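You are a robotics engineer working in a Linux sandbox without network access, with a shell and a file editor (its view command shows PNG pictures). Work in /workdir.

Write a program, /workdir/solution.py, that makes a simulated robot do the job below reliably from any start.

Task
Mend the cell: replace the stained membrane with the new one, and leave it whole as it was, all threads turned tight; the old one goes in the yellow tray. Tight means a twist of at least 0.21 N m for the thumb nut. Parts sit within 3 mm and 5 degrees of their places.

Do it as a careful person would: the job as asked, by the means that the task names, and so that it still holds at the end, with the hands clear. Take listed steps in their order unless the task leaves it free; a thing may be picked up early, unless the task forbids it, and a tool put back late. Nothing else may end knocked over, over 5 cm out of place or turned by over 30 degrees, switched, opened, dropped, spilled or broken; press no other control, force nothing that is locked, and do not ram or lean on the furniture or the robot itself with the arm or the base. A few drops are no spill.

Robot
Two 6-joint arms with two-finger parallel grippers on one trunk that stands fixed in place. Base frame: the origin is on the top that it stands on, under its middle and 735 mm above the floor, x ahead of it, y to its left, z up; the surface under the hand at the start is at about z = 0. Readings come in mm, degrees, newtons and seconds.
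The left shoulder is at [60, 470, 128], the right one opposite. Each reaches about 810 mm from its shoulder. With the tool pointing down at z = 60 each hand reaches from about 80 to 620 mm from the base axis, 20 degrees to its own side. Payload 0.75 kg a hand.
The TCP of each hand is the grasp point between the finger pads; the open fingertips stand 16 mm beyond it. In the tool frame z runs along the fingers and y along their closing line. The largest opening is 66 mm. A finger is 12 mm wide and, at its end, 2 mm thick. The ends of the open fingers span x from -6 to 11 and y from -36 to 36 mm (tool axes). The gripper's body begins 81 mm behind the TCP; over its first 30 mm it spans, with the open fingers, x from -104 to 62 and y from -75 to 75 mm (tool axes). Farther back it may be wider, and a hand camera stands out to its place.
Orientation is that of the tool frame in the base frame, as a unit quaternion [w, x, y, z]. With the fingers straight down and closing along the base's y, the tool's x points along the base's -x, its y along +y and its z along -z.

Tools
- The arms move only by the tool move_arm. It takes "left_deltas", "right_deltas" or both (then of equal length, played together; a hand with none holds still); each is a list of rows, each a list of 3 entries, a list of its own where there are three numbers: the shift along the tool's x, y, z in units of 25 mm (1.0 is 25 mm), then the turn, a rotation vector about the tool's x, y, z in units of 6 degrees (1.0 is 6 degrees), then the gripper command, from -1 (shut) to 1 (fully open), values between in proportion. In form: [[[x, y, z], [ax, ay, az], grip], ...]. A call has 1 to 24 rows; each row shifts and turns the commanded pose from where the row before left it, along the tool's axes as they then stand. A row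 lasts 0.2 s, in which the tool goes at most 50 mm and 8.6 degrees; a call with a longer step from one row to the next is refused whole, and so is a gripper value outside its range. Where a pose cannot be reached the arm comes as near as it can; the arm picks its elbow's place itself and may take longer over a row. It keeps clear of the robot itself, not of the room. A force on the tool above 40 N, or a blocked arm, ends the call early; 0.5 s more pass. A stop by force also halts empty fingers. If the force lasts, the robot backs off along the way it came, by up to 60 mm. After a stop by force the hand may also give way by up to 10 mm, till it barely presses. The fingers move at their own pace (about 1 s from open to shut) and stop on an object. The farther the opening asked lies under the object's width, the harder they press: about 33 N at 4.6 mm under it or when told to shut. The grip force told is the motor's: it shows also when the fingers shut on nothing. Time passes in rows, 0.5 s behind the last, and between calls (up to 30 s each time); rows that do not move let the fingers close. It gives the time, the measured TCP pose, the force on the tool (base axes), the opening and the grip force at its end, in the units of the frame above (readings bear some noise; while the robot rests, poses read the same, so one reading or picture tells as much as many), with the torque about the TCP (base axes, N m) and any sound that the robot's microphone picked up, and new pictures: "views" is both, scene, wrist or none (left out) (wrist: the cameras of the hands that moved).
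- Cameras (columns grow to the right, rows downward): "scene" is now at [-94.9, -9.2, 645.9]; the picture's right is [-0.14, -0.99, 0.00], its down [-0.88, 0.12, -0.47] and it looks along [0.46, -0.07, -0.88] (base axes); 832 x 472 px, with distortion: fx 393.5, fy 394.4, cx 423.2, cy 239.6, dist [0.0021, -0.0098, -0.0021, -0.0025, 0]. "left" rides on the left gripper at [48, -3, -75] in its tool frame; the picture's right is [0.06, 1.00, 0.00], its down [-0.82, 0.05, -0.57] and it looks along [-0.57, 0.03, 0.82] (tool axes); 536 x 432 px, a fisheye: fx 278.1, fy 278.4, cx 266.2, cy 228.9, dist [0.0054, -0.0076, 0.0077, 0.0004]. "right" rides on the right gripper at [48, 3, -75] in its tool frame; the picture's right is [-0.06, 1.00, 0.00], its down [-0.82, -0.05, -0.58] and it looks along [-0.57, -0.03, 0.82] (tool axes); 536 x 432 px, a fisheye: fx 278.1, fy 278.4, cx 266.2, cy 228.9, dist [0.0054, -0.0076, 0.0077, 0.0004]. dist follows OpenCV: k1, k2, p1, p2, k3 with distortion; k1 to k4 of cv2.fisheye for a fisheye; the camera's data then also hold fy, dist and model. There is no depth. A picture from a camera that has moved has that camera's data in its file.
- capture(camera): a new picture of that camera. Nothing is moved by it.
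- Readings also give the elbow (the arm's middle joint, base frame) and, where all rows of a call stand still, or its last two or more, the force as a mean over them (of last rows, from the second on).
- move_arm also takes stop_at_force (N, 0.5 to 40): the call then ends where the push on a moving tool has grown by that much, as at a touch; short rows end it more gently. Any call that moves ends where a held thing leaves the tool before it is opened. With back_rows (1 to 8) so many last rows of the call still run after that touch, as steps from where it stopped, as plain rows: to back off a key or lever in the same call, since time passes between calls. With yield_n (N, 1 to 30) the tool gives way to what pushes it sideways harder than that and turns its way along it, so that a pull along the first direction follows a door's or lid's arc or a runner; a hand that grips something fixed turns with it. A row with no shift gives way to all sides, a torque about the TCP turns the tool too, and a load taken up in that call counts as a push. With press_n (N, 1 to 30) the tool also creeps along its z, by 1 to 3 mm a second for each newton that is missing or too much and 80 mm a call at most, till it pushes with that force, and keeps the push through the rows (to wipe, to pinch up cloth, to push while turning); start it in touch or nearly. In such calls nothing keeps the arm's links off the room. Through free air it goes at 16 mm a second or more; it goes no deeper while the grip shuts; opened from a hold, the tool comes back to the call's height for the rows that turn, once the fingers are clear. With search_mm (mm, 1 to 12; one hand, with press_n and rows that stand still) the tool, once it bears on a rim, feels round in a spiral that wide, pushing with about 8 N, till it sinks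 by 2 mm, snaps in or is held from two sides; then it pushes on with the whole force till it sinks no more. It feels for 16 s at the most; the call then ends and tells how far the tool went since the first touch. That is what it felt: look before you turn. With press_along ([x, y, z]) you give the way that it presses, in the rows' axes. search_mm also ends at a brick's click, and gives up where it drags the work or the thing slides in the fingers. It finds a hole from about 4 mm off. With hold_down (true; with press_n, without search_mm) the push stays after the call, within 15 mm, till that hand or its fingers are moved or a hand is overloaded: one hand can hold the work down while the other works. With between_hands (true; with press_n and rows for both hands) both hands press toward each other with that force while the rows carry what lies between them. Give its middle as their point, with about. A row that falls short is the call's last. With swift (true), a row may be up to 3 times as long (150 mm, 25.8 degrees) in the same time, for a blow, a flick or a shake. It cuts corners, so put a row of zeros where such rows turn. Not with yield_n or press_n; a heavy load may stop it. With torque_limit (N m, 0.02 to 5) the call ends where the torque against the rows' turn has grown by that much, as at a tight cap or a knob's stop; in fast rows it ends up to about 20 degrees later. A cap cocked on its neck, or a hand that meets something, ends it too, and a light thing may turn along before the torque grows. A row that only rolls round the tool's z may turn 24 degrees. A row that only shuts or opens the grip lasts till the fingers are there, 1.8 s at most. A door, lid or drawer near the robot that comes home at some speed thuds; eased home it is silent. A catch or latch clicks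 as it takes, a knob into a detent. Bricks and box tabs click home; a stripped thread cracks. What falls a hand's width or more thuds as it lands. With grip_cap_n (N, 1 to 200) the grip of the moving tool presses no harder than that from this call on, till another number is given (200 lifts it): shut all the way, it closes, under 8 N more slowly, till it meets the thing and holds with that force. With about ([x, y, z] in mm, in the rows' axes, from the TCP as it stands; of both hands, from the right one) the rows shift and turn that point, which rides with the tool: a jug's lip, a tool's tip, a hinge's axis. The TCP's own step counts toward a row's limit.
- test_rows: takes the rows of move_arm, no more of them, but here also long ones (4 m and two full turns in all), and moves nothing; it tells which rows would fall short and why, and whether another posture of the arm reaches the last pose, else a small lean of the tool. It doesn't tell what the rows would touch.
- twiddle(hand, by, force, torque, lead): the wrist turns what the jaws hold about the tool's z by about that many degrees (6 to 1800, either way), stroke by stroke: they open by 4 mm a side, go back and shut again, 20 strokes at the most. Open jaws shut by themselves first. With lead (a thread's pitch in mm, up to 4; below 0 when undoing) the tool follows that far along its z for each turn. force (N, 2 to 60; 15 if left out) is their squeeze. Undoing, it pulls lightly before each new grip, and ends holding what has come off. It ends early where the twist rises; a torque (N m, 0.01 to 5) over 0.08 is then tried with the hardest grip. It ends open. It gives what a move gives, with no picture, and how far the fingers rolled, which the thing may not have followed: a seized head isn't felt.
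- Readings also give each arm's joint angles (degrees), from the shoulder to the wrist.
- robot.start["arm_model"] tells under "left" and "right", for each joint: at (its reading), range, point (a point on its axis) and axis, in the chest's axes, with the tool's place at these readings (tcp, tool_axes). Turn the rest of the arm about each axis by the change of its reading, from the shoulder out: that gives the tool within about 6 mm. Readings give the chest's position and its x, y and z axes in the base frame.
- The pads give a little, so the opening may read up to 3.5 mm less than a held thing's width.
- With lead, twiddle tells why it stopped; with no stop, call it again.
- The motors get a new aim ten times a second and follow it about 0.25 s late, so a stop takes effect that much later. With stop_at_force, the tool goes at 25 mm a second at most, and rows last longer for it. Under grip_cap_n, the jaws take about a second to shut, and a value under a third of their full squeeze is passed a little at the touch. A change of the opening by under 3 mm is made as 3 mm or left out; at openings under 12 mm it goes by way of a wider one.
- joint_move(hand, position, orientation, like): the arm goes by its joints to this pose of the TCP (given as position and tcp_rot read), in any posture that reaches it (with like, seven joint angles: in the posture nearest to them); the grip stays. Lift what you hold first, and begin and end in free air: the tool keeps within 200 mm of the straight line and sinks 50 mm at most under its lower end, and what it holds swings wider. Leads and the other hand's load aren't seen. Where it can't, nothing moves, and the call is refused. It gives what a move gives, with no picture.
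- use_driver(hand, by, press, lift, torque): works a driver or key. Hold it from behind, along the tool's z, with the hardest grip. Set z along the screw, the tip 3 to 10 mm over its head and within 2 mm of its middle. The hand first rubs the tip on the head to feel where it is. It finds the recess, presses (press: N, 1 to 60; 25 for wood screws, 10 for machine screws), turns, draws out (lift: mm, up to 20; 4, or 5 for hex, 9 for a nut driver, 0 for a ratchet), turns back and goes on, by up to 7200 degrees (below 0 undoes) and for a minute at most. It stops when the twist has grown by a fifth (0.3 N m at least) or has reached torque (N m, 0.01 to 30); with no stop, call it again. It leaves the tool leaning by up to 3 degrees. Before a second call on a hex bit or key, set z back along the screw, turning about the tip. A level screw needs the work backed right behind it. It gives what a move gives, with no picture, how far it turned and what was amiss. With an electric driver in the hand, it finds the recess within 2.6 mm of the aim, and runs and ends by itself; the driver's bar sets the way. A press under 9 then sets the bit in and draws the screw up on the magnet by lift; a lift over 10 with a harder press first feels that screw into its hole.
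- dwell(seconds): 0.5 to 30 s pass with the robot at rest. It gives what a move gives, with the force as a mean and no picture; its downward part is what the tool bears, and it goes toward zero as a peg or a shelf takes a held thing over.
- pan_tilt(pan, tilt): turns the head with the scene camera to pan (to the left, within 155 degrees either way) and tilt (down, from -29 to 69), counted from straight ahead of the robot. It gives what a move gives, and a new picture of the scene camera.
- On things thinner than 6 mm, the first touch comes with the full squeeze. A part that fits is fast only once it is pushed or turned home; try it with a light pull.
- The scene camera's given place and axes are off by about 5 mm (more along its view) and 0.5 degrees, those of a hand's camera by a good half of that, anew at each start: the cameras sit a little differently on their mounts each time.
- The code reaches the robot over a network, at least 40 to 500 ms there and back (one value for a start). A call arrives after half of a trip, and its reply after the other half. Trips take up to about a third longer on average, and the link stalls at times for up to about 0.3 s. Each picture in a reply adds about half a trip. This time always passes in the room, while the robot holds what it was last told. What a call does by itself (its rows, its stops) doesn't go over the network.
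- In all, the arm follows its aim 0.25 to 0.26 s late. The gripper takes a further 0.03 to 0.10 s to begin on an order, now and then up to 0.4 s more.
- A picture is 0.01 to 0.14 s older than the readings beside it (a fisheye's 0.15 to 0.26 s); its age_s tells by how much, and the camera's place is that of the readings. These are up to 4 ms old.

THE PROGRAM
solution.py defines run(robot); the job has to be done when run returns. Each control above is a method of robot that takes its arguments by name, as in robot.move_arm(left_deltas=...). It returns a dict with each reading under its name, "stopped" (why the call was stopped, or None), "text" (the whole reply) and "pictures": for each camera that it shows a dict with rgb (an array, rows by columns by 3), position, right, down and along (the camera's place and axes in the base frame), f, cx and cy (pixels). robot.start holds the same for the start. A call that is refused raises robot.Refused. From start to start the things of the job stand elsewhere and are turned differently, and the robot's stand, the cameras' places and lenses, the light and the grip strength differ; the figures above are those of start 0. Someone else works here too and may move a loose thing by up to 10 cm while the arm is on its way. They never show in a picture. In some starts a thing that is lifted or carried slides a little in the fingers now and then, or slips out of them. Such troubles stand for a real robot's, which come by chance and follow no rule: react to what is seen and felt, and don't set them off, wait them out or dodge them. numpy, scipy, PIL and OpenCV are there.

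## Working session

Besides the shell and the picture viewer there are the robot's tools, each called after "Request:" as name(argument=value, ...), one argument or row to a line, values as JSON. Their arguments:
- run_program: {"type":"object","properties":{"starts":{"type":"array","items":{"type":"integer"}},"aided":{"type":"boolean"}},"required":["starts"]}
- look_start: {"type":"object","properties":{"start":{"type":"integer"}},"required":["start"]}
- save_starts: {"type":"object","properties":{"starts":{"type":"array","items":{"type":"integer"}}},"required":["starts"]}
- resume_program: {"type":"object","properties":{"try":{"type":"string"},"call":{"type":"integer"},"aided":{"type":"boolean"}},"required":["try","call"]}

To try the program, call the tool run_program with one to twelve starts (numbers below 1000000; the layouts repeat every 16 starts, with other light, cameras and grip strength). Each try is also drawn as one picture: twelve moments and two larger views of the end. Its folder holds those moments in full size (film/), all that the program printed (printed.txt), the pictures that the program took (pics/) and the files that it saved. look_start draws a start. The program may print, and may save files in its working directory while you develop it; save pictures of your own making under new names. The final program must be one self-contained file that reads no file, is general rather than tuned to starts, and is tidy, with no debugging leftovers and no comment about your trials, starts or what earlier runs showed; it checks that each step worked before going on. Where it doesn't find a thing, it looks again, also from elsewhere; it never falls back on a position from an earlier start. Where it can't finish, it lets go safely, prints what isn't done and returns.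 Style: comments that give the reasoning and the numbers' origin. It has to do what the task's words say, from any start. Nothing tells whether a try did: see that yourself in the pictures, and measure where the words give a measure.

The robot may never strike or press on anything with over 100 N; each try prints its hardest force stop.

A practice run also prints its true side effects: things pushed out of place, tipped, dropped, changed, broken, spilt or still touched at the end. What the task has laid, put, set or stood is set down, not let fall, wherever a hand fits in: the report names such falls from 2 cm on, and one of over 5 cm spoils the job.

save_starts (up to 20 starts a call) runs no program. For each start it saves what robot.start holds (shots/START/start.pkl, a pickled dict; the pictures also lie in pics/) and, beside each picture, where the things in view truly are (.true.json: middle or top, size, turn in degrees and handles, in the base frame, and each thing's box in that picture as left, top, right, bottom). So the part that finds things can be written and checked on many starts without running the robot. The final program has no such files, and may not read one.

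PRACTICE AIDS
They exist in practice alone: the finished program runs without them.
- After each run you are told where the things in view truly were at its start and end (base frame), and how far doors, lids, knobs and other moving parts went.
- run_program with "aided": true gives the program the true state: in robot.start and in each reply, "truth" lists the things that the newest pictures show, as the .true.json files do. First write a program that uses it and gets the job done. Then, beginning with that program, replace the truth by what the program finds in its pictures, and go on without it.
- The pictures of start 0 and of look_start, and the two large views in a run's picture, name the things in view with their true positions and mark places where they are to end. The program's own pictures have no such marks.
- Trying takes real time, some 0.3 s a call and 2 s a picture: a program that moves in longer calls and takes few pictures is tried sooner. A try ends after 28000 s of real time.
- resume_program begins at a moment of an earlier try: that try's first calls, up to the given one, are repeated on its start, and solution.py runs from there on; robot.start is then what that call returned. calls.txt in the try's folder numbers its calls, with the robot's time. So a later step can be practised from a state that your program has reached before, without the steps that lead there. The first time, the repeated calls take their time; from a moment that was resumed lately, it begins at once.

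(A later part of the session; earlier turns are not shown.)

Request:
run_program(
  starts=[2056,2057,2058,2059,2060,2061,2062,2063,2064,2065,2066,2067],
)

```text
start 2056: the program ran to its end; ended at 1492 s after 653 calls; force stops 0; side effects: none; picture: runs/059_start2056/film.png
truly, at the start (base frame, mm): new membrane middle [185.0, 268.0, 21.0], turned -68.0 degrees; seal frame middle [310.0, 35.0, 51.0], turned -90.0 degrees; feed spacer middle [310.0, 35.0, 57.0], turned -90.0 degrees; cover block middle [310.0, 35.0, 69.0], turned -90.0 degrees; clamp plate middle [310.0, 35.0, 81.0], turned -90.0 degrees; thumb nut middle [310.0, 87.0, 93.0], turned -90.0 degrees; thumb nut middle [310.0, -17.0, 93.0], turned -90.0 degrees; stained membrane middle [310.0, 35.0, 45.0], turned -90.0 degrees; yellow tray inside top [230.0, -200.0, 4.0], turned -90.0 degrees; tray middle [230.0, -200.0, 14.0], turned -90.0 degrees; cell leaflet middle [504.0, 35.0, 133.0], turned -90.0 degrees; membrane rest middle [185.0, 268.0, 9.0], turned -68.0 degrees; model leaflet middle [620.0, -291.0, 133.0], turned 0.0 degrees; box leaflet middle [620.0, 362.0, 133.0], turned -180.0 degrees; oxygen stem middle [319.0, -500.0, 53.0], turned 90.0 degrees; oxygen stem middle [382.0, -500.0, 53.0], turned 90.0 degrees
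truly, at the end (base frame, mm): new membrane middle [310.0, 35.0, 45.0], turned -90.0 degrees; seal frame middle [310.0, 36.0, 51.0], turned -90.0 degrees; feed spacer middle [310.0, 36.0, 57.0], turned -90.0 degrees; cover block middle [309.0, 36.0, 69.0], turned -90.0 degrees; clamp plate middle [309.0, 36.0, 81.0], turned -90.0 degrees; thumb nut middle [310.0, 87.0, 93.0], turned 173.0 degrees; thumb nut middle [310.0, -17.0, 93.0], turned 50.0 degrees; stained membrane middle [230.0, -195.0, 7.0], turned -90.0 degrees; yellow tray inside top [230.0, -200.0, 4.0], turned -90.0 degrees; oxygen stem middle [255.0, -500.0, 53.0], turned 90.0 degrees; membrane rest middle [185.0, 268.0, 9.0], turned -68.0 degrees; oxygen stem middle [319.0, -500.0, 53.0], turned 90.0 degrees; tray middle [230.0, -200.0, 14.0], turned -90.0 degrees; oxygen stem middle [382.0, -500.0, 53.0], turned 90.0 degrees; spacer tube middle [252.0, -580.0, 44.0], turned 0.0 degrees; spacer tube middle [301.0, -580.0, 44.0], turned 0.0 degrees
truly, parts that move: brown sample box right front ear turns from 90 (shut) to 0 (open) degrees: -0 at the start, -0 to -0 on the way, -0 at the end; brown sample box inner wall turns from 90 (shut) to 0 (open) degrees: 0 at the start, 0 to 0 on the way, 0 at the end
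The cell is mended.

start 2057: the program ran to its end; ended at 1472 s after 618 calls; force stops 0; side effects: none; picture: runs/059_start2057/film.png
truly, at the start (base frame, mm): new membrane middle [305.0, 329.0, 21.0], turned -112.0 degrees; seal frame middle [310.0, 35.0, 51.0], turned -90.0 degrees; feed spacer middle [310.0, 35.0, 57.0], turned -90.0 degrees; cover block middle [310.0, 35.0, 69.0], turned -90.0 degrees; clamp plate middle [310.0, 35.0, 81.0], turned -90.0 degrees; thumb nut middle [310.0, 87.0, 93.0], turned -90.0 degrees; thumb nut middle [310.0, -17.0, 93.0], turned -90.0 degrees; stained membrane middle [310.0, 35.0, 45.0], turned -90.0 degrees; yellow tray inside top [197.0, 75.0, 4.0], turned -94.0 degrees; membrane rest middle [305.0, 329.0, 9.0], turned -112.0 degrees; cell leaflet middle [504.0, 35.0, 133.0], turned -90.0 degrees; tray middle [197.0, 75.0, 14.0], turned -94.0 degrees; box leaflet middle [620.0, 362.0, 133.0], turned -180.0 degrees; brown sample box right front ear middle [456.0, 515.0, 2.0], turned to -0.0 degrees (shut 90.0, open 0.0); desiccant pot middle [300.0, 570.0, 10.0], turned 175.0 degrees; brown sample box right side middle [558.0, 515.0, 2.0], turned to -0.0 degrees (shut 90.0, open 0.0)
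truly, at the end (base frame, mm): new membrane middle [311.0, 35.0, 45.0], turned -90.0 degrees; seal frame middle [309.0, 36.0, 51.0], turned -90.0 degrees; feed spacer middle [310.0, 36.0, 57.0], turned -90.0 degrees; cover block middle [310.0, 36.0, 69.0], turned -90.0 degrees; clamp plate middle [309.0, 35.0, 81.0], turned -90.0 degrees; thumb nut middle [310.0, 87.0, 93.0], turned -174.0 degrees; thumb nut middle [310.0, -17.0, 93.0], turned -128.0 degrees; stained membrane middle [194.0, 69.0, 7.0], turned -94.0 degrees; yellow tray inside top [192.0, 73.0, 4.0], turned -94.0 degrees; oxygen stem middle [255.0, -500.0, 53.0], turned 90.0 degrees; oxygen stem middle [319.0, -500.0, 53.0], turned 90.0 degrees; membrane rest middle [305.0, 329.0, 9.0], turned -112.0 degrees; oxygen stem middle [382.0, -500.0, 53.0], turned 90.0 degrees; spacer tube middle [252.0, -580.0, 44.0], turned 0.0 degrees; spacer tube middle [301.0, -580.0, 44.0], turned 0.0 degrees; oxygen stem middle [445.0, -500.0, 53.0], turned 90.0 degrees
truly, parts that move: brown sample box right front ear turns from 90 (shut) to 0 (open) degrees: -0 at the start, -0 to -0 on the way, -0 at the end; brown sample box right side turns from 90 (shut) to 0 (open) degrees: -0 at the start, -0 to -0 on the way, -0 at the end; brown sample box inner wall turns from 90 (shut) to 0 (open) degrees: 0 at the start, 0 to 0 on the way, 0 at the end
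The cell is mended.

start 2058: the program ran to its end; ended at 1427 s after 602 calls; force stops 0; side effects: none; picture: runs/059_start2058/film.png
truly, at the start (base frame, mm): new membrane middle [117.0, 100.0, 21.0], turned -81.0 degrees; seal frame middle [310.0, -65.0, 51.0], turned -90.0 degrees; feed spacer middle [310.0, -65.0, 57.0], turned -90.0 degrees; cover block middle [310.0, -65.0, 69.0], turned -90.0 degrees; clamp plate middle [310.0, -65.0, 81.0], turned -90.0 degrees; thumb nut middle [310.0, -13.0, 93.0], turned -90.0 degrees; thumb nut middle [310.0, -117.0, 93.0], turned -90.0 degrees; stained membrane middle [310.0, -65.0, 45.0], turned -90.0 degrees; yellow tray inside top [230.0, -300.0, 4.0], turned -90.0 degrees; brown sample box inner wall middle [403.0, 520.0, 2.0], turned to 0.0 degrees (shut 90.0, open 0.0); brown sample box wall top middle [430.0, 520.0, 2.0], turned to -0.0 degrees (shut 90.0, open 0.0); desiccant pot middle [300.0, 470.0, 10.0], turned 175.0 degrees; brown sample box front wall middle [457.0, 520.0, 2.0], turned to -0.0 degrees (shut 90.0, open 0.0); brown sample box right front ear middle [456.0, 415.0, 2.0], turned to -0.0 degrees (shut 90.0, open 0.0); tray middle [230.0, -300.0, 14.0], turned -90.0 degrees; powder tin middle [300.0, 590.0, 10.0], turned -170.0 degrees
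truly, at the end (base frame, mm): new membrane middle [309.0, -66.0, 45.0], turned -90.0 degrees; seal frame middle [310.0, -65.0, 51.0], turned -90.0 degrees; feed spacer middle [309.0, -66.0, 57.0], turned -90.0 degrees; cover block middle [310.0, -65.0, 69.0], turned -90.0 degrees; clamp plate middle [309.0, -65.0, 81.0], turned -90.0 degrees; thumb nut middle [310.0, -13.0, 93.0], turned 87.0 degrees; thumb nut middle [310.0, -117.0, 93.0], turned -125.0 degrees; stained membrane middle [231.0, -291.0, 7.0], turned -90.0 degrees; yellow tray inside top [231.0, -299.0, 4.0], turned -90.0 degrees; tray middle [231.0, -299.0, 14.0], turned -90.0 degrees; desiccant pot middle [300.0, 470.0, 10.0], turned 175.0 degrees; oxygen stem middle [255.0, -600.0, 53.0], turned 90.0 degrees; oxygen stem middle [319.0, -600.0, 53.0], turned 90.0 degrees; membrane rest middle [117.0, 100.0, 9.0], turned -81.0 degrees; oxygen stem middle [382.0, -600.0, 53.0], turned 90.0 degrees; powder tin middle [300.0, 590.0, 10.0], turned -170.0 degrees
truly, parts that move: brown sample box inner wall turns from 90 (shut) to 0 (open) degrees: 0 at the start, 0 to 0 on the way, 0 at the end; brown sample box wall top turns from 90 (shut) to 0 (open) degrees: -0 at the start, -0 to -0 on the way, -0 at the end; brown sample box front wall turns from 90 (shut) to 0 (open) degrees: -0 at the start, -0 to -0 on the way, -0 at the end; brown sample box right front ear turns from 90 (shut) to 0 (open) degrees: -0 at the start, -0 to -0 on the way, -0 at the end
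The cell is mended.

start 2059: the program ran to its end; ended at 1478 s after 652 calls; force stops 0; side effects: none; picture: runs/059_start2059/film.png
truly, at the start (base frame, mm): new membrane middle [136.0, 170.0, 21.0], turned -124.0 degrees; seal frame middle [260.0, 35.0, 51.0], turned -90.0 degrees; feed spacer middle [260.0, 35.0, 57.0], turned -90.0 degrees; cover block middle [260.0, 35.0, 69.0], turned -90.0 degrees; clamp plate middle [260.0, 35.0, 81.0], turned -90.0 degrees; thumb nut middle [260.0, 87.0, 93.0], turned -90.0 degrees; thumb nut middle [260.0, -17.0, 93.0], turned -90.0 degrees; stained membrane middle [260.0, 35.0, 45.0], turned -90.0 degrees; yellow tray inside top [180.0, -200.0, 4.0], turned -90.0 degrees; cell leaflet middle [465.0, 37.0, 133.0], turned -89.0 degrees; tray middle [180.0, -200.0, 14.0], turned -90.0 degrees; membrane rest middle [136.0, 170.0, 9.0], turned -124.0 degrees; model leaflet middle [570.0, -291.0, 133.0], turned 0.0 degrees; box leaflet middle [570.0, 362.0, 133.0], turned -180.0 degrees; oxygen stem middle [332.0, -500.0, 53.0], turned 90.0 degrees
truly, at the end (base frame, mm): new membrane middle [259.0, 35.0, 45.0], turned -90.0 degrees; seal frame middle [259.0, 35.0, 51.0], turned -90.0 degrees; feed spacer middle [259.0, 35.0, 57.0], turned -90.0 degrees; cover block middle [259.0, 36.0, 69.0], turned -90.0 degrees; clamp plate middle [260.0, 35.0, 81.0], turned -90.0 degrees; thumb nut middle [260.0, 87.0, 93.0], turned -174.0 degrees; thumb nut middle [260.0, -17.0, 93.0], turned -130.0 degrees; stained membrane middle [181.0, -192.0, 7.0], turned -90.0 degrees; yellow tray inside top [180.0, -200.0, 4.0], turned -90.0 degrees; oxygen stem middle [205.0, -500.0, 53.0], turned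 90.0 degrees; oxygen stem middle [269.0, -500.0, 53.0], turned 90.0 degrees; oxygen stem middle [332.0, -500.0, 53.0], turned 90.0 degrees; tray middle [180.0, -200.0, 14.0], turned -90.0 degrees; membrane rest middle [136.0, 170.0, 9.0], turned -124.0 degrees; oxygen stem middle [395.0, -500.0, 53.0], turned 90.0 degrees; spacer tube middle [202.0, -580.0, 44.0], turned 0.0 degrees
truly, parts that move: brown sample box right front ear turns from 90 (shut) to 0 (open) degrees: -0 at the start, -0 to -0 on the way, -0 at the end; brown sample box inner wall turns from 90 (shut) to 0 (open) degrees: 0 at the start, 0 to 0 on the way, 0 at the end
Trouble while trying to put on the cover block: the cover block does not come to rest at its place.
The cell is mended.

start 2060: the program ran to its end; ended at 1494 s after 642 calls; force stops 0; side effects: none; picture: runs/059_start2060/film.png
truly, at the start (base frame, mm): new membrane middle [113.0, 222.0, 21.0], turned -122.0 degrees; seal frame middle [310.0, 85.0, 51.0], turned -90.0 degrees; feed spacer middle [310.0, 85.0, 57.0], turned -90.0 degrees; cover block middle [310.0, 85.0, 69.0], turned -90.0 degrees; clamp plate middle [310.0, 85.0, 81.0], turned -90.0 degrees; thumb nut middle [310.0, 137.0, 93.0], turned -90.0 degrees; thumb nut middle [310.0, 33.0, 93.0], turned -90.0 degrees; stained membrane middle [310.0, 85.0, 45.0], turned -90.0 degrees; yellow tray inside top [230.0, -150.0, 4.0], turned -90.0 degrees; tray middle [230.0, -150.0, 14.0], turned -90.0 degrees; cell leaflet middle [529.0, 86.0, 133.0], turned -90.0 degrees; membrane rest middle [113.0, 222.0, 9.0], turned -122.0 degrees; box leaflet middle [620.0, 412.0, 133.0], turned -180.0 degrees; brown sample box right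 front ear middle [456.0, 565.0, 2.0], turned to -0.0 degrees (shut 90.0, open 0.0); desiccant pot middle [300.0, 620.0, 10.0], turned 175.0 degrees; model leaflet middle [620.0, -241.0, 133.0], turned 0.0 degrees
truly, at the end (base frame, mm): new membrane middle [309.0, 85.0, 45.0], turned -90.0 degrees; seal frame middle [310.0, 84.0, 51.0], turned -89.0 degrees; feed spacer middle [310.0, 84.0, 57.0], turned -89.0 degrees; cover block middle [310.0, 84.0, 69.0], turned -89.0 degrees; clamp plate middle [310.0, 86.0, 81.0], turned -90.0 degrees; thumb nut middle [310.0, 137.0, 93.0], turned 169.0 degrees; thumb nut middle [310.0, 33.0, 93.0], turned -176.0 degrees; stained membrane middle [229.0, -144.0, 7.0], turned -90.0 degrees; yellow tray inside top [230.0, -150.0, 4.0], turned -90.0 degrees; oxygen stem middle [255.0, -450.0, 53.0], turned 90.0 degrees; oxygen stem middle [319.0, -450.0, 53.0], turned 90.0 degrees; oxygen stem middle [382.0, -450.0, 53.0], turned 90.0 degrees; spacer tube middle [252.0, -530.0, 44.0], turned 0.0 degrees; membrane rest middle [113.0, 222.0, 9.0], turned -122.0 degrees; spacer tube middle [301.0, -530.0, 44.0], turned 0.0 degrees; tray middle [230.0, -150.0, 14.0], turned -90.0 degrees
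truly, parts that move: brown sample box right front ear turns from 90 (shut) to 0 (open) degrees: -0 at the start, -0 to -0 on the way, -0 at the end
Trouble while trying to put on the seal frame: stopped in row 11 (left hand): the held thing left the tool; the commanded pose is now the measured one.
The cell is mended.

start 2061: the program ran to its end; ended at 1519 s after 598 calls; force stops 0; side effects: none; picture: runs/059_start2061/film.png
truly, at the start (base frame, mm): new membrane middle [295.0, 264.0, 21.0], turned -80.0 degrees; seal frame middle [310.0, -15.0, 51.0], turned -90.0 degrees; feed spacer middle [310.0, -15.0, 57.0], turned -90.0 degrees; cover block middle [310.0, -15.0, 69.0], turned -90.0 degrees; clamp plate middle [310.0, -15.0, 81.0], turned -90.0 degrees; thumb nut middle [310.0, 37.0, 93.0], turned -90.0 degrees; thumb nut middle [310.0, -67.0, 93.0], turned -90.0 degrees; stained membrane middle [310.0, -15.0, 45.0], turned -90.0 degrees; yellow tray inside top [230.0, -250.0, 4.0], turned -90.0 degrees; tray middle [230.0, -250.0, 14.0], turned -90.0 degrees; cell leaflet middle [504.0, -15.0, 133.0], turned -90.0 degrees; membrane rest middle [295.0, 264.0, 9.0], turned -80.0 degrees; box leaflet middle [620.0, 312.0, 133.0], turned -180.0 degrees; model leaflet middle [620.0, -341.0, 133.0], turned 0.0 degrees; oxygen stem middle [319.0, -550.0, 53.0], turned 90.0 degrees; brown sample box right front ear middle [456.0, 465.0, 2.0], turned to -0.0 degrees (shut 90.0, open 0.0)
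truly, at the end (base frame, mm): new membrane middle [311.0, -16.0, 45.0], turned -90.0 degrees; seal frame middle [310.0, -14.0, 51.0], turned -90.0 degrees; feed spacer middle [309.0, -16.0, 57.0], turned -90.0 degrees; cover block middle [310.0, -16.0, 69.0], turned -90.0 degrees; clamp plate middle [310.0, -16.0, 81.0], turned -90.0 degrees; thumb nut middle [310.0, 37.0, 93.0], turned 169.0 degrees; thumb nut middle [310.0, -67.0, 93.0], turned -107.0 degrees; stained membrane middle [229.0, -239.0, 7.0], turned -91.0 degrees; yellow tray inside top [230.0, -250.0, 4.0], turned -90.0 degrees; tray middle [230.0, -250.0, 14.0], turned -90.0 degrees; membrane rest middle [295.0, 264.0, 9.0], turned -80.0 degrees; oxygen stem middle [255.0, -550.0, 53.0], turned 90.0 degrees; oxygen stem middle [319.0, -550.0, 53.0], turned 90.0 degrees; desiccant pot middle [300.0, 520.0, 10.0], turned 175.0 degrees; oxygen stem middle [382.0, -550.0, 53.0], turned 90.0 degrees; spacer tube middle [252.0, -630.0, 44.0], turned 0.0 degrees
truly, parts that move: brown sample box right front ear turns from 90 (shut) to 0 (open) degrees: -0 at the start, -0 to -0 on the way, -0 at the end; brown sample box inner wall turns from 90 (shut) to 0 (open) degrees: 0 at the start, 0 to 0 on the way, 0 at the end
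The cell is mended.

start 2062: the program ran to its end; ended at 1487 s after 657 calls; force stops 0; side effects: none; picture: runs/059_start2062/film.png
truly, at the start (base frame, mm): new membrane middle [237.0, 323.0, 21.0], turned -117.0 degrees; seal frame middle [310.0, 35.0, 51.0], turned -90.0 degrees; feed spacer middle [310.0, 35.0, 57.0], turned -90.0 degrees; cover block middle [310.0, 35.0, 69.0], turned -90.0 degrees; clamp plate middle [310.0, 35.0, 81.0], turned -90.0 degrees; thumb nut middle [310.0, 87.0, 93.0], turned -90.0 degrees; thumb nut middle [310.0, -17.0, 93.0], turned -90.0 degrees; stained membrane middle [310.0, 35.0, 45.0], turned -90.0 degrees; yellow tray inside top [230.0, -200.0, 4.0], turned -90.0 degrees; cell leaflet middle [491.0, 37.0, 133.0], turned -91.0 degrees; tray middle [230.0, -200.0, 14.0], turned -90.0 degrees; membrane rest middle [237.0, 323.0, 9.0], turned -117.0 degrees; model leaflet middle [620.0, -291.0, 133.0], turned 0.0 degrees; box leaflet middle [620.0, 361.0, 133.0], turned -180.0 degrees; oxygen stem middle [318.0, -500.0, 53.0], turned 90.0 degrees
truly, at the end (base frame, mm): new membrane middle [310.0, 35.0, 45.0], turned -90.0 degrees; seal frame middle [310.0, 34.0, 51.0], turned -90.0 degrees; feed spacer middle [310.0, 35.0, 57.0], turned -90.0 degrees; cover block middle [311.0, 35.0, 69.0], turned -90.0 degrees; clamp plate middle [309.0, 36.0, 81.0], turned -90.0 degrees; thumb nut middle [310.0, 87.0, 93.0], turned 179.0 degrees; thumb nut middle [310.0, -17.0, 93.0], turned -121.0 degrees; stained membrane middle [229.0, -192.0, 7.0], turned -90.0 degrees; yellow tray inside top [227.0, -197.0, 4.0], turned -90.0 degrees; oxygen stem middle [255.0, -500.0, 53.0], turned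 90.0 degrees; membrane rest middle [237.0, 323.0, 9.0], turned -117.0 degrees; oxygen stem middle [318.0, -500.0, 53.0], turned 90.0 degrees; tray middle [227.0, -197.0, 14.0], turned -90.0 degrees; oxygen stem middle [382.0, -500.0, 53.0], turned 90.0 degrees; spacer tube middle [252.0, -580.0, 44.0], turned 0.0 degrees; spacer tube middle [301.0, -580.0, 44.0], turned 0.0 degrees
truly, parts that move: brown sample box right front ear turns from 90 (shut) to 0 (open) degrees: -0 at the start, -0 to -0 on the way, -0 at the end; brown sample box inner wall turns from 90 (shut) to 0 (open) degrees: 0 at the start, 0 to 0 on the way, 0 at the end
Trouble while trying to lay the stained membrane in the tray: the stained membrane has been moved.
The cell is mended.

start 2063: the program ran to its end; ended at 1750 s after 648 calls; force stops 0; side effects: none; picture: runs/059_start2063/film.png
truly, at the start (base frame, mm): new membrane middle [109.0, 206.0, 21.0], turned -75.0 degrees; seal frame middle [310.0, 85.0, 51.0], turned -90.0 degrees; feed spacer middle [310.0, 85.0, 57.0], turned -90.0 degrees; cover block middle [310.0, 85.0, 69.0], turned -90.0 degrees; clamp plate middle [310.0, 85.0, 81.0], turned -90.0 degrees; thumb nut middle [310.0, 137.0, 93.0], turned -90.0 degrees; thumb nut middle [310.0, 33.0, 93.0], turned -90.0 degrees; stained membrane middle [310.0, 85.0, 45.0], turned -90.0 degrees; yellow tray inside top [230.0, -150.0, 4.0], turned -90.0 degrees; cell leaflet middle [490.0, 88.0, 133.0], turned -91.0 degrees; tray middle [230.0, -150.0, 14.0], turned -90.0 degrees; box leaflet middle [620.0, 411.0, 133.0], turned -180.0 degrees; membrane rest middle [109.0, 206.0, 9.0], turned -75.0 degrees; model leaflet middle [620.0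, -241.0, 133.0], turned 0.0 degrees; brown sample box right front ear middle [456.0, 564.0, 2.0], turned to -0.0 degrees (shut 90.0, open 0.0); brown sample box right side middle [558.0, 564.0, 2.0], turned to -0.0 degrees (shut 90.0, open 0.0)
truly, at the end (base frame, mm): new membrane middle [311.0, 85.0, 45.0], turned -90.0 degrees; seal frame middle [311.0, 84.0, 51.0], turned -90.0 degrees; feed spacer middle [310.0, 86.0, 57.0], turned -90.0 degrees; cover block middle [309.0, 86.0, 69.0], turned -90.0 degrees; clamp plate middle [309.0, 86.0, 81.0], turned -90.0 degrees; thumb nut middle [310.0, 137.0, 93.0], turned 172.0 degrees; thumb nut middle [310.0, 33.0, 93.0], turned 163.0 degrees; stained membrane middle [226.0, -144.0, 7.0], turned -90.0 degrees; yellow tray inside top [226.0, -150.0, 4.0], turned -90.0 degrees; oxygen stem middle [255.0, -450.0, 53.0], turned 90.0 degrees; oxygen stem middle [318.0, -450.0, 53.0], turned 90.0 degrees; oxygen stem middle [382.0, -450.0, 53.0], turned 90.0 degrees; spacer tube middle [252.0, -530.0, 44.0], turned 0.0 degrees; membrane rest middle [109.0, 206.0, 9.0], turned -75.0 degrees; tray middle [226.0, -150.0, 14.0], turned -90.0 degrees; spacer tube middle [301.0, -530.0, 44.0], turned 0.0 degrees
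truly, parts that move: brown sample box right front ear turns from 90 (shut) to 0 (open) degrees: -0 at the start, -0 to -0 on the way, -0 at the end; brown sample box right side turns from 90 (shut) to 0 (open) degrees: -0 at the start, -0 to -0 on the way, -0 at the end
The cell is mended.

start 2064: the program ran to its end; ended at 1445 s after 610 calls; force stops 0; side effects: none; picture: runs/059_start2064/film.png
truly, at the start (base frame, mm): new membrane middle [153.0, 152.0, 21.0], turned -56.0 degrees; seal frame middle [310.0, -65.0, 51.0], turned -90.0 degrees; feed spacer middle [310.0, -65.0, 57.0], turned -90.0 degrees; cover block middle [310.0, -65.0, 69.0], turned -90.0 degrees; clamp plate middle [310.0, -65.0, 81.0], turned -90.0 degrees; thumb nut middle [310.0, -13.0, 93.0], turned -90.0 degrees; thumb nut middle [310.0, -117.0, 93.0], turned -90.0 degrees; stained membrane middle [310.0, -65.0, 45.0], turned -90.0 degrees; yellow tray inside top [230.0, -300.0, 4.0], turned -90.0 degrees; cell leaflet middle [488.0, -63.0, 133.0], turned -89.0 degrees; membrane rest middle [153.0, 152.0, 9.0], turned -56.0 degrees; tray middle [230.0, -300.0, 14.0], turned -90.0 degrees; box leaflet middle [620.0, 261.0, 133.0], turned -180.0 degrees; oxygen stem middle [255.0, -600.0, 53.0], turned 90.0 degrees; oxygen stem middle [318.0, -600.0, 53.0], turned 90.0 degrees; model leaflet middle [620.0, -391.0, 133.0], turned 0.0 degrees
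truly, at the end (base frame, mm): new membrane middle [311.0, -65.0, 45.0], turned -90.0 degrees; seal frame middle [310.0, -66.0, 51.0], turned -90.0 degrees; feed spacer middle [310.0, -64.0, 57.0], turned -90.0 degrees; cover block middle [310.0, -65.0, 69.0], turned -90.0 degrees; clamp plate middle [309.0, -66.0, 81.0], turned -90.0 degrees; thumb nut middle [310.0, -13.0, 93.0], turned -124.0 degrees; thumb nut middle [310.0, -117.0, 93.0], turned -105.0 degrees; stained membrane middle [227.0, -294.0, 7.0], turned -91.0 degrees; yellow tray inside top [225.0, -300.0, 4.0], turned -90.0 degrees; tray middle [225.0, -300.0, 14.0], turned -90.0 degrees; desiccant pot middle [300.0, 470.0, 10.0], turned 175.0 degrees; membrane rest middle [153.0, 152.0, 9.0], turned -56.0 degrees; oxygen stem middle [255.0, -600.0, 53.0], turned 90.0 degrees; oxygen stem middle [318.0, -600.0, 53.0], turned 90.0 degrees; oxygen stem middle [382.0, -600.0, 53.0], turned 90.0 degrees; powder tin middle [300.0, 590.0, 10.0], turned -170.0 degrees
truly, parts that move: brown sample box right front ear turns from 90 (shut) to 0 (open) degrees: -0 at the start, -0 to -0 on the way, -0 at the end; brown sample box inner wall turns from 90 (shut) to 0 (open) degrees: 0 at the start, 0 to 0 on the way, 0 at the end
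The cell is mended.

start 2065: the program ran to its end; ended at 1430 s after 631 calls; force stops 0; side effects: none; picture: runs/059_start2065/film.png
truly, at the start (base frame, mm): new membrane middle [93.0, 150.0, 21.0], turned -86.0 degrees; seal frame middle [260.0, 35.0, 51.0], turned -90.0 degrees; feed spacer middle [260.0, 35.0, 57.0], turned -90.0 degrees; cover block middle [260.0, 35.0, 69.0], turned -90.0 degrees; clamp plate middle [260.0, 35.0, 81.0], turned -90.0 degrees; thumb nut middle [260.0, 87.0, 93.0], turned -90.0 degrees; thumb nut middle [260.0, -17.0, 93.0], turned -90.0 degrees; stained membrane middle [260.0, 35.0, 45.0], turned -90.0 degrees; yellow tray inside top [180.0, -200.0, 4.0], turned -90.0 degrees; cell leaflet middle [454.0, 35.0, 133.0], turned -90.0 degrees; tray middle [180.0, -200.0, 14.0], turned -90.0 degrees; membrane rest middle [93.0, 150.0, 9.0], turned -86.0 degrees; model leaflet middle [570.0, -291.0, 133.0], turned 0.0 degrees; box leaflet middle [570.0, 362.0, 133.0], turned -180.0 degrees; brown sample box right front ear middle [406.0, 515.0, 2.0], turned to -0.0 degrees (shut 90.0, open 0.0); oxygen stem middle [332.0, -500.0, 53.0], turned 90.0 degrees
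truly, at the end (base frame, mm): new membrane middle [260.0, 36.0, 45.0], turned -90.0 degrees; seal frame middle [260.0, 35.0, 51.0], turned -90.0 degrees; feed spacer middle [260.0, 36.0, 57.0], turned -90.0 degrees; cover block middle [259.0, 35.0, 69.0], turned -90.0 degrees; clamp plate middle [260.0, 35.0, 81.0], turned -90.0 degrees; thumb nut middle [260.0, 87.0, 93.0], turned 180.0 degrees; thumb nut middle [260.0, -17.0, 93.0], turned -142.0 degrees; stained membrane middle [178.0, -193.0, 7.0], turned -90.0 degrees; yellow tray inside top [175.0, -199.0, 4.0], turned -90.0 degrees; oxygen stem middle [205.0, -500.0, 53.0], turned 90.0 degrees; oxygen stem middle [269.0, -500.0, 53.0], turned 90.0 degrees; oxygen stem middle [332.0, -500.0, 53.0], turned 90.0 degrees; tray middle [175.0, -199.0, 14.0], turned -90.0 degrees; oxygen stem middle [395.0, -500.0, 53.0], turned 90.0 degrees; spacer tube middle [202.0, -580.0, 44.0], turned 0.0 degrees; spacer tube middle [251.0, -580.0, 44.0], turned 0.0 degrees
truly, parts that move: brown sample box right front ear turns from 90 (shut) to 0 (open) degrees: -0 at the start, -0 to -0 on the way, -0 at the end; brown sample box inner wall turns from 90 (shut) to 0 (open) degrees: 0 at the start, 0 to 0 on the way, 0 at the end
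The cell is mended.

start 2066: the program ran to its end; ended at 1495 s after 608 calls; force stops 0; side effects: none; picture: runs/059_start2066/film.png
truly, at the start (base frame, mm): new membrane middle [132.0, 50.0, 21.0], turned -59.0 degrees; seal frame middle [310.0, -65.0, 51.0], turned -90.0 degrees; feed spacer middle [310.0, -65.0, 57.0], turned -90.0 degrees; cover block middle [310.0, -65.0, 69.0], turned -90.0 degrees; clamp plate middle [310.0, -65.0, 81.0], turned -90.0 degrees; thumb nut middle [310.0, -13.0, 93.0], turned -90.0 degrees; thumb nut middle [310.0, -117.0, 93.0], turned -90.0 degrees; stained membrane middle [310.0, -65.0, 45.0], turned -90.0 degrees; yellow tray inside top [230.0, -300.0, 4.0], turned -90.0 degrees; cell leaflet middle [506.0, -63.0, 133.0], turned -91.0 degrees; membrane rest middle [132.0, 50.0, 9.0], turned -59.0 degrees; tray middle [230.0, -300.0, 14.0], turned -90.0 degrees; model leaflet middle [620.0, -391.0, 133.0], turned 0.0 degrees; oxygen stem middle [319.0, -600.0, 53.0], turned 90.0 degrees; oxygen stem middle [255.0, -600.0, 53.0], turned 90.0 degrees; oxygen stem middle [382.0, -600.0, 53.0], turned 90.0 degrees
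truly, at the end (base frame, mm): new membrane middle [310.0, -64.0, 45.0], turned -90.0 degrees; seal frame middle [309.0, -65.0, 51.0], turned -90.0 degrees; feed spacer middle [310.0, -65.0, 57.0], turned -90.0 degrees; cover block middle [309.0, -65.0, 69.0], turned -90.0 degrees; clamp plate middle [309.0, -65.0, 81.0], turned -90.0 degrees; thumb nut middle [310.0, -13.0, 93.0], turned -122.0 degrees; thumb nut middle [310.0, -117.0, 93.0], turned -119.0 degrees; stained membrane middle [234.0, -292.0, 7.0], turned -90.0 degrees; yellow tray inside top [231.0, -299.0, 4.0], turned -90.0 degrees; tray middle [231.0, -299.0, 14.0], turned -90.0 degrees; desiccant pot middle [300.0, 470.0, 10.0], turned 175.0 degrees; oxygen stem middle [255.0, -600.0, 53.0], turned 90.0 degrees; oxygen stem middle [319.0, -600.0, 53.0], turned 90.0 degrees; brown sample box right front ear middle [456.0, 415.0, 2.0], turned to -0.0 degrees (shut 90.0, open 0.0); oxygen stem middle [382.0, -600.0, 53.0], turned 90.0 degrees; powder tin middle [300.0, 590.0, 10.0], turned -170.0 degrees
truly, parts that move: brown sample box right front ear turns from 90 (shut) to 0 (open) degrees: -0 at the start, -0 to -0 on the way, -0 at the end; brown sample box inner wall turns from 90 (shut) to 0 (open) degrees: 0 at the start, 0 to 0 on the way, 0 at the end
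The cell is mended.

start 2067: the program ran to its end; ended at 1450 s after 639 calls; force stops 0; side effects: none; picture: runs/059_start2067/film.png
truly, at the start (base frame, mm): new membrane middle [215.0, 335.0, 21.0], turned -109.0 degrees; seal frame middle [260.0, 85.0, 51.0], turned -90.0 degrees; feed spacer middle [260.0, 85.0, 57.0], turned -90.0 degrees; cover block middle [260.0, 85.0, 69.0], turned -90.0 degrees; clamp plate middle [260.0, 85.0, 81.0], turned -90.0 degrees; thumb nut middle [260.0, 137.0, 93.0], turned -90.0 degrees; thumb nut middle [260.0, 33.0, 93.0], turned -90.0 degrees; stained membrane middle [260.0, 85.0, 45.0], turned -90.0 degrees; yellow tray inside top [180.0, -150.0, 4.0], turned -90.0 degrees; oxygen stem middle [332.0, -450.0, 53.0], turned 90.0 degrees; oxygen stem middle [268.0, -450.0, 53.0], turned 90.0 degrees; oxygen stem middle [395.0, -450.0, 53.0], turned 90.0 degrees; oxygen stem middle [205.0, -450.0, 53.0], turned 90.0 degrees; titanium ball middle [300.0, -530.0, 49.0], turned 0.0 degrees; spacer tube middle [349.0, -530.0, 44.0], turned 0.0 degrees; spacer tube middle [251.0, -530.0, 44.0], turned 0.0 degrees
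truly, at the end (base frame, mm): new membrane middle [259.0, 86.0, 45.0], turned -90.0 degrees; seal frame middle [260.0, 84.0, 51.0], turned -90.0 degrees; feed spacer middle [259.0, 85.0, 57.0], turned -90.0 degrees; cover block middle [260.0, 86.0, 69.0], turned -90.0 degrees; clamp plate middle [259.0, 85.0, 81.0], turned -90.0 degrees; thumb nut middle [260.0, 137.0, 93.0], turned -178.0 degrees; thumb nut middle [260.0, 33.0, 93.0], turned 178.0 degrees; stained membrane middle [176.0, -144.0, 7.0], turned -90.0 degrees; yellow tray inside top [175.0, -150.0, 4.0], turned -90.0 degrees; oxygen stem middle [205.0, -450.0, 53.0], turned 90.0 degrees; oxygen stem middle [268.0, -450.0, 53.0], turned 90.0 degrees; membrane rest middle [215.0, 335.0, 9.0], turned -109.0 degrees; oxygen stem middle [332.0, -450.0, 53.0], turned 90.0 degrees; spacer tube middle [202.0, -530.0, 44.0], turned 0.0 degrees; spacer tube middle [251.0, -530.0, 44.0], turned 0.0 degrees; oxygen stem middle [395.0, -450.0, 53.0], turned 90.0 degrees
truly, parts that move: brown sample box right front ear turns from 90 (shut) to 0 (open) degrees: -0 at the start, -0 to -0 on the way, -0 at the end
The cell is mended.
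```

```bash
cd /workdir && cmp solution.py dev/solution_058.py && echo same && python3 -m py_compile solution.py && echo compiles && wc -l solution.py && grep -nE "open\(|pickle|np\.load|imread|imwrite|truth" solution.py | head
```

```text
same
compiles
1960 solution.py
```

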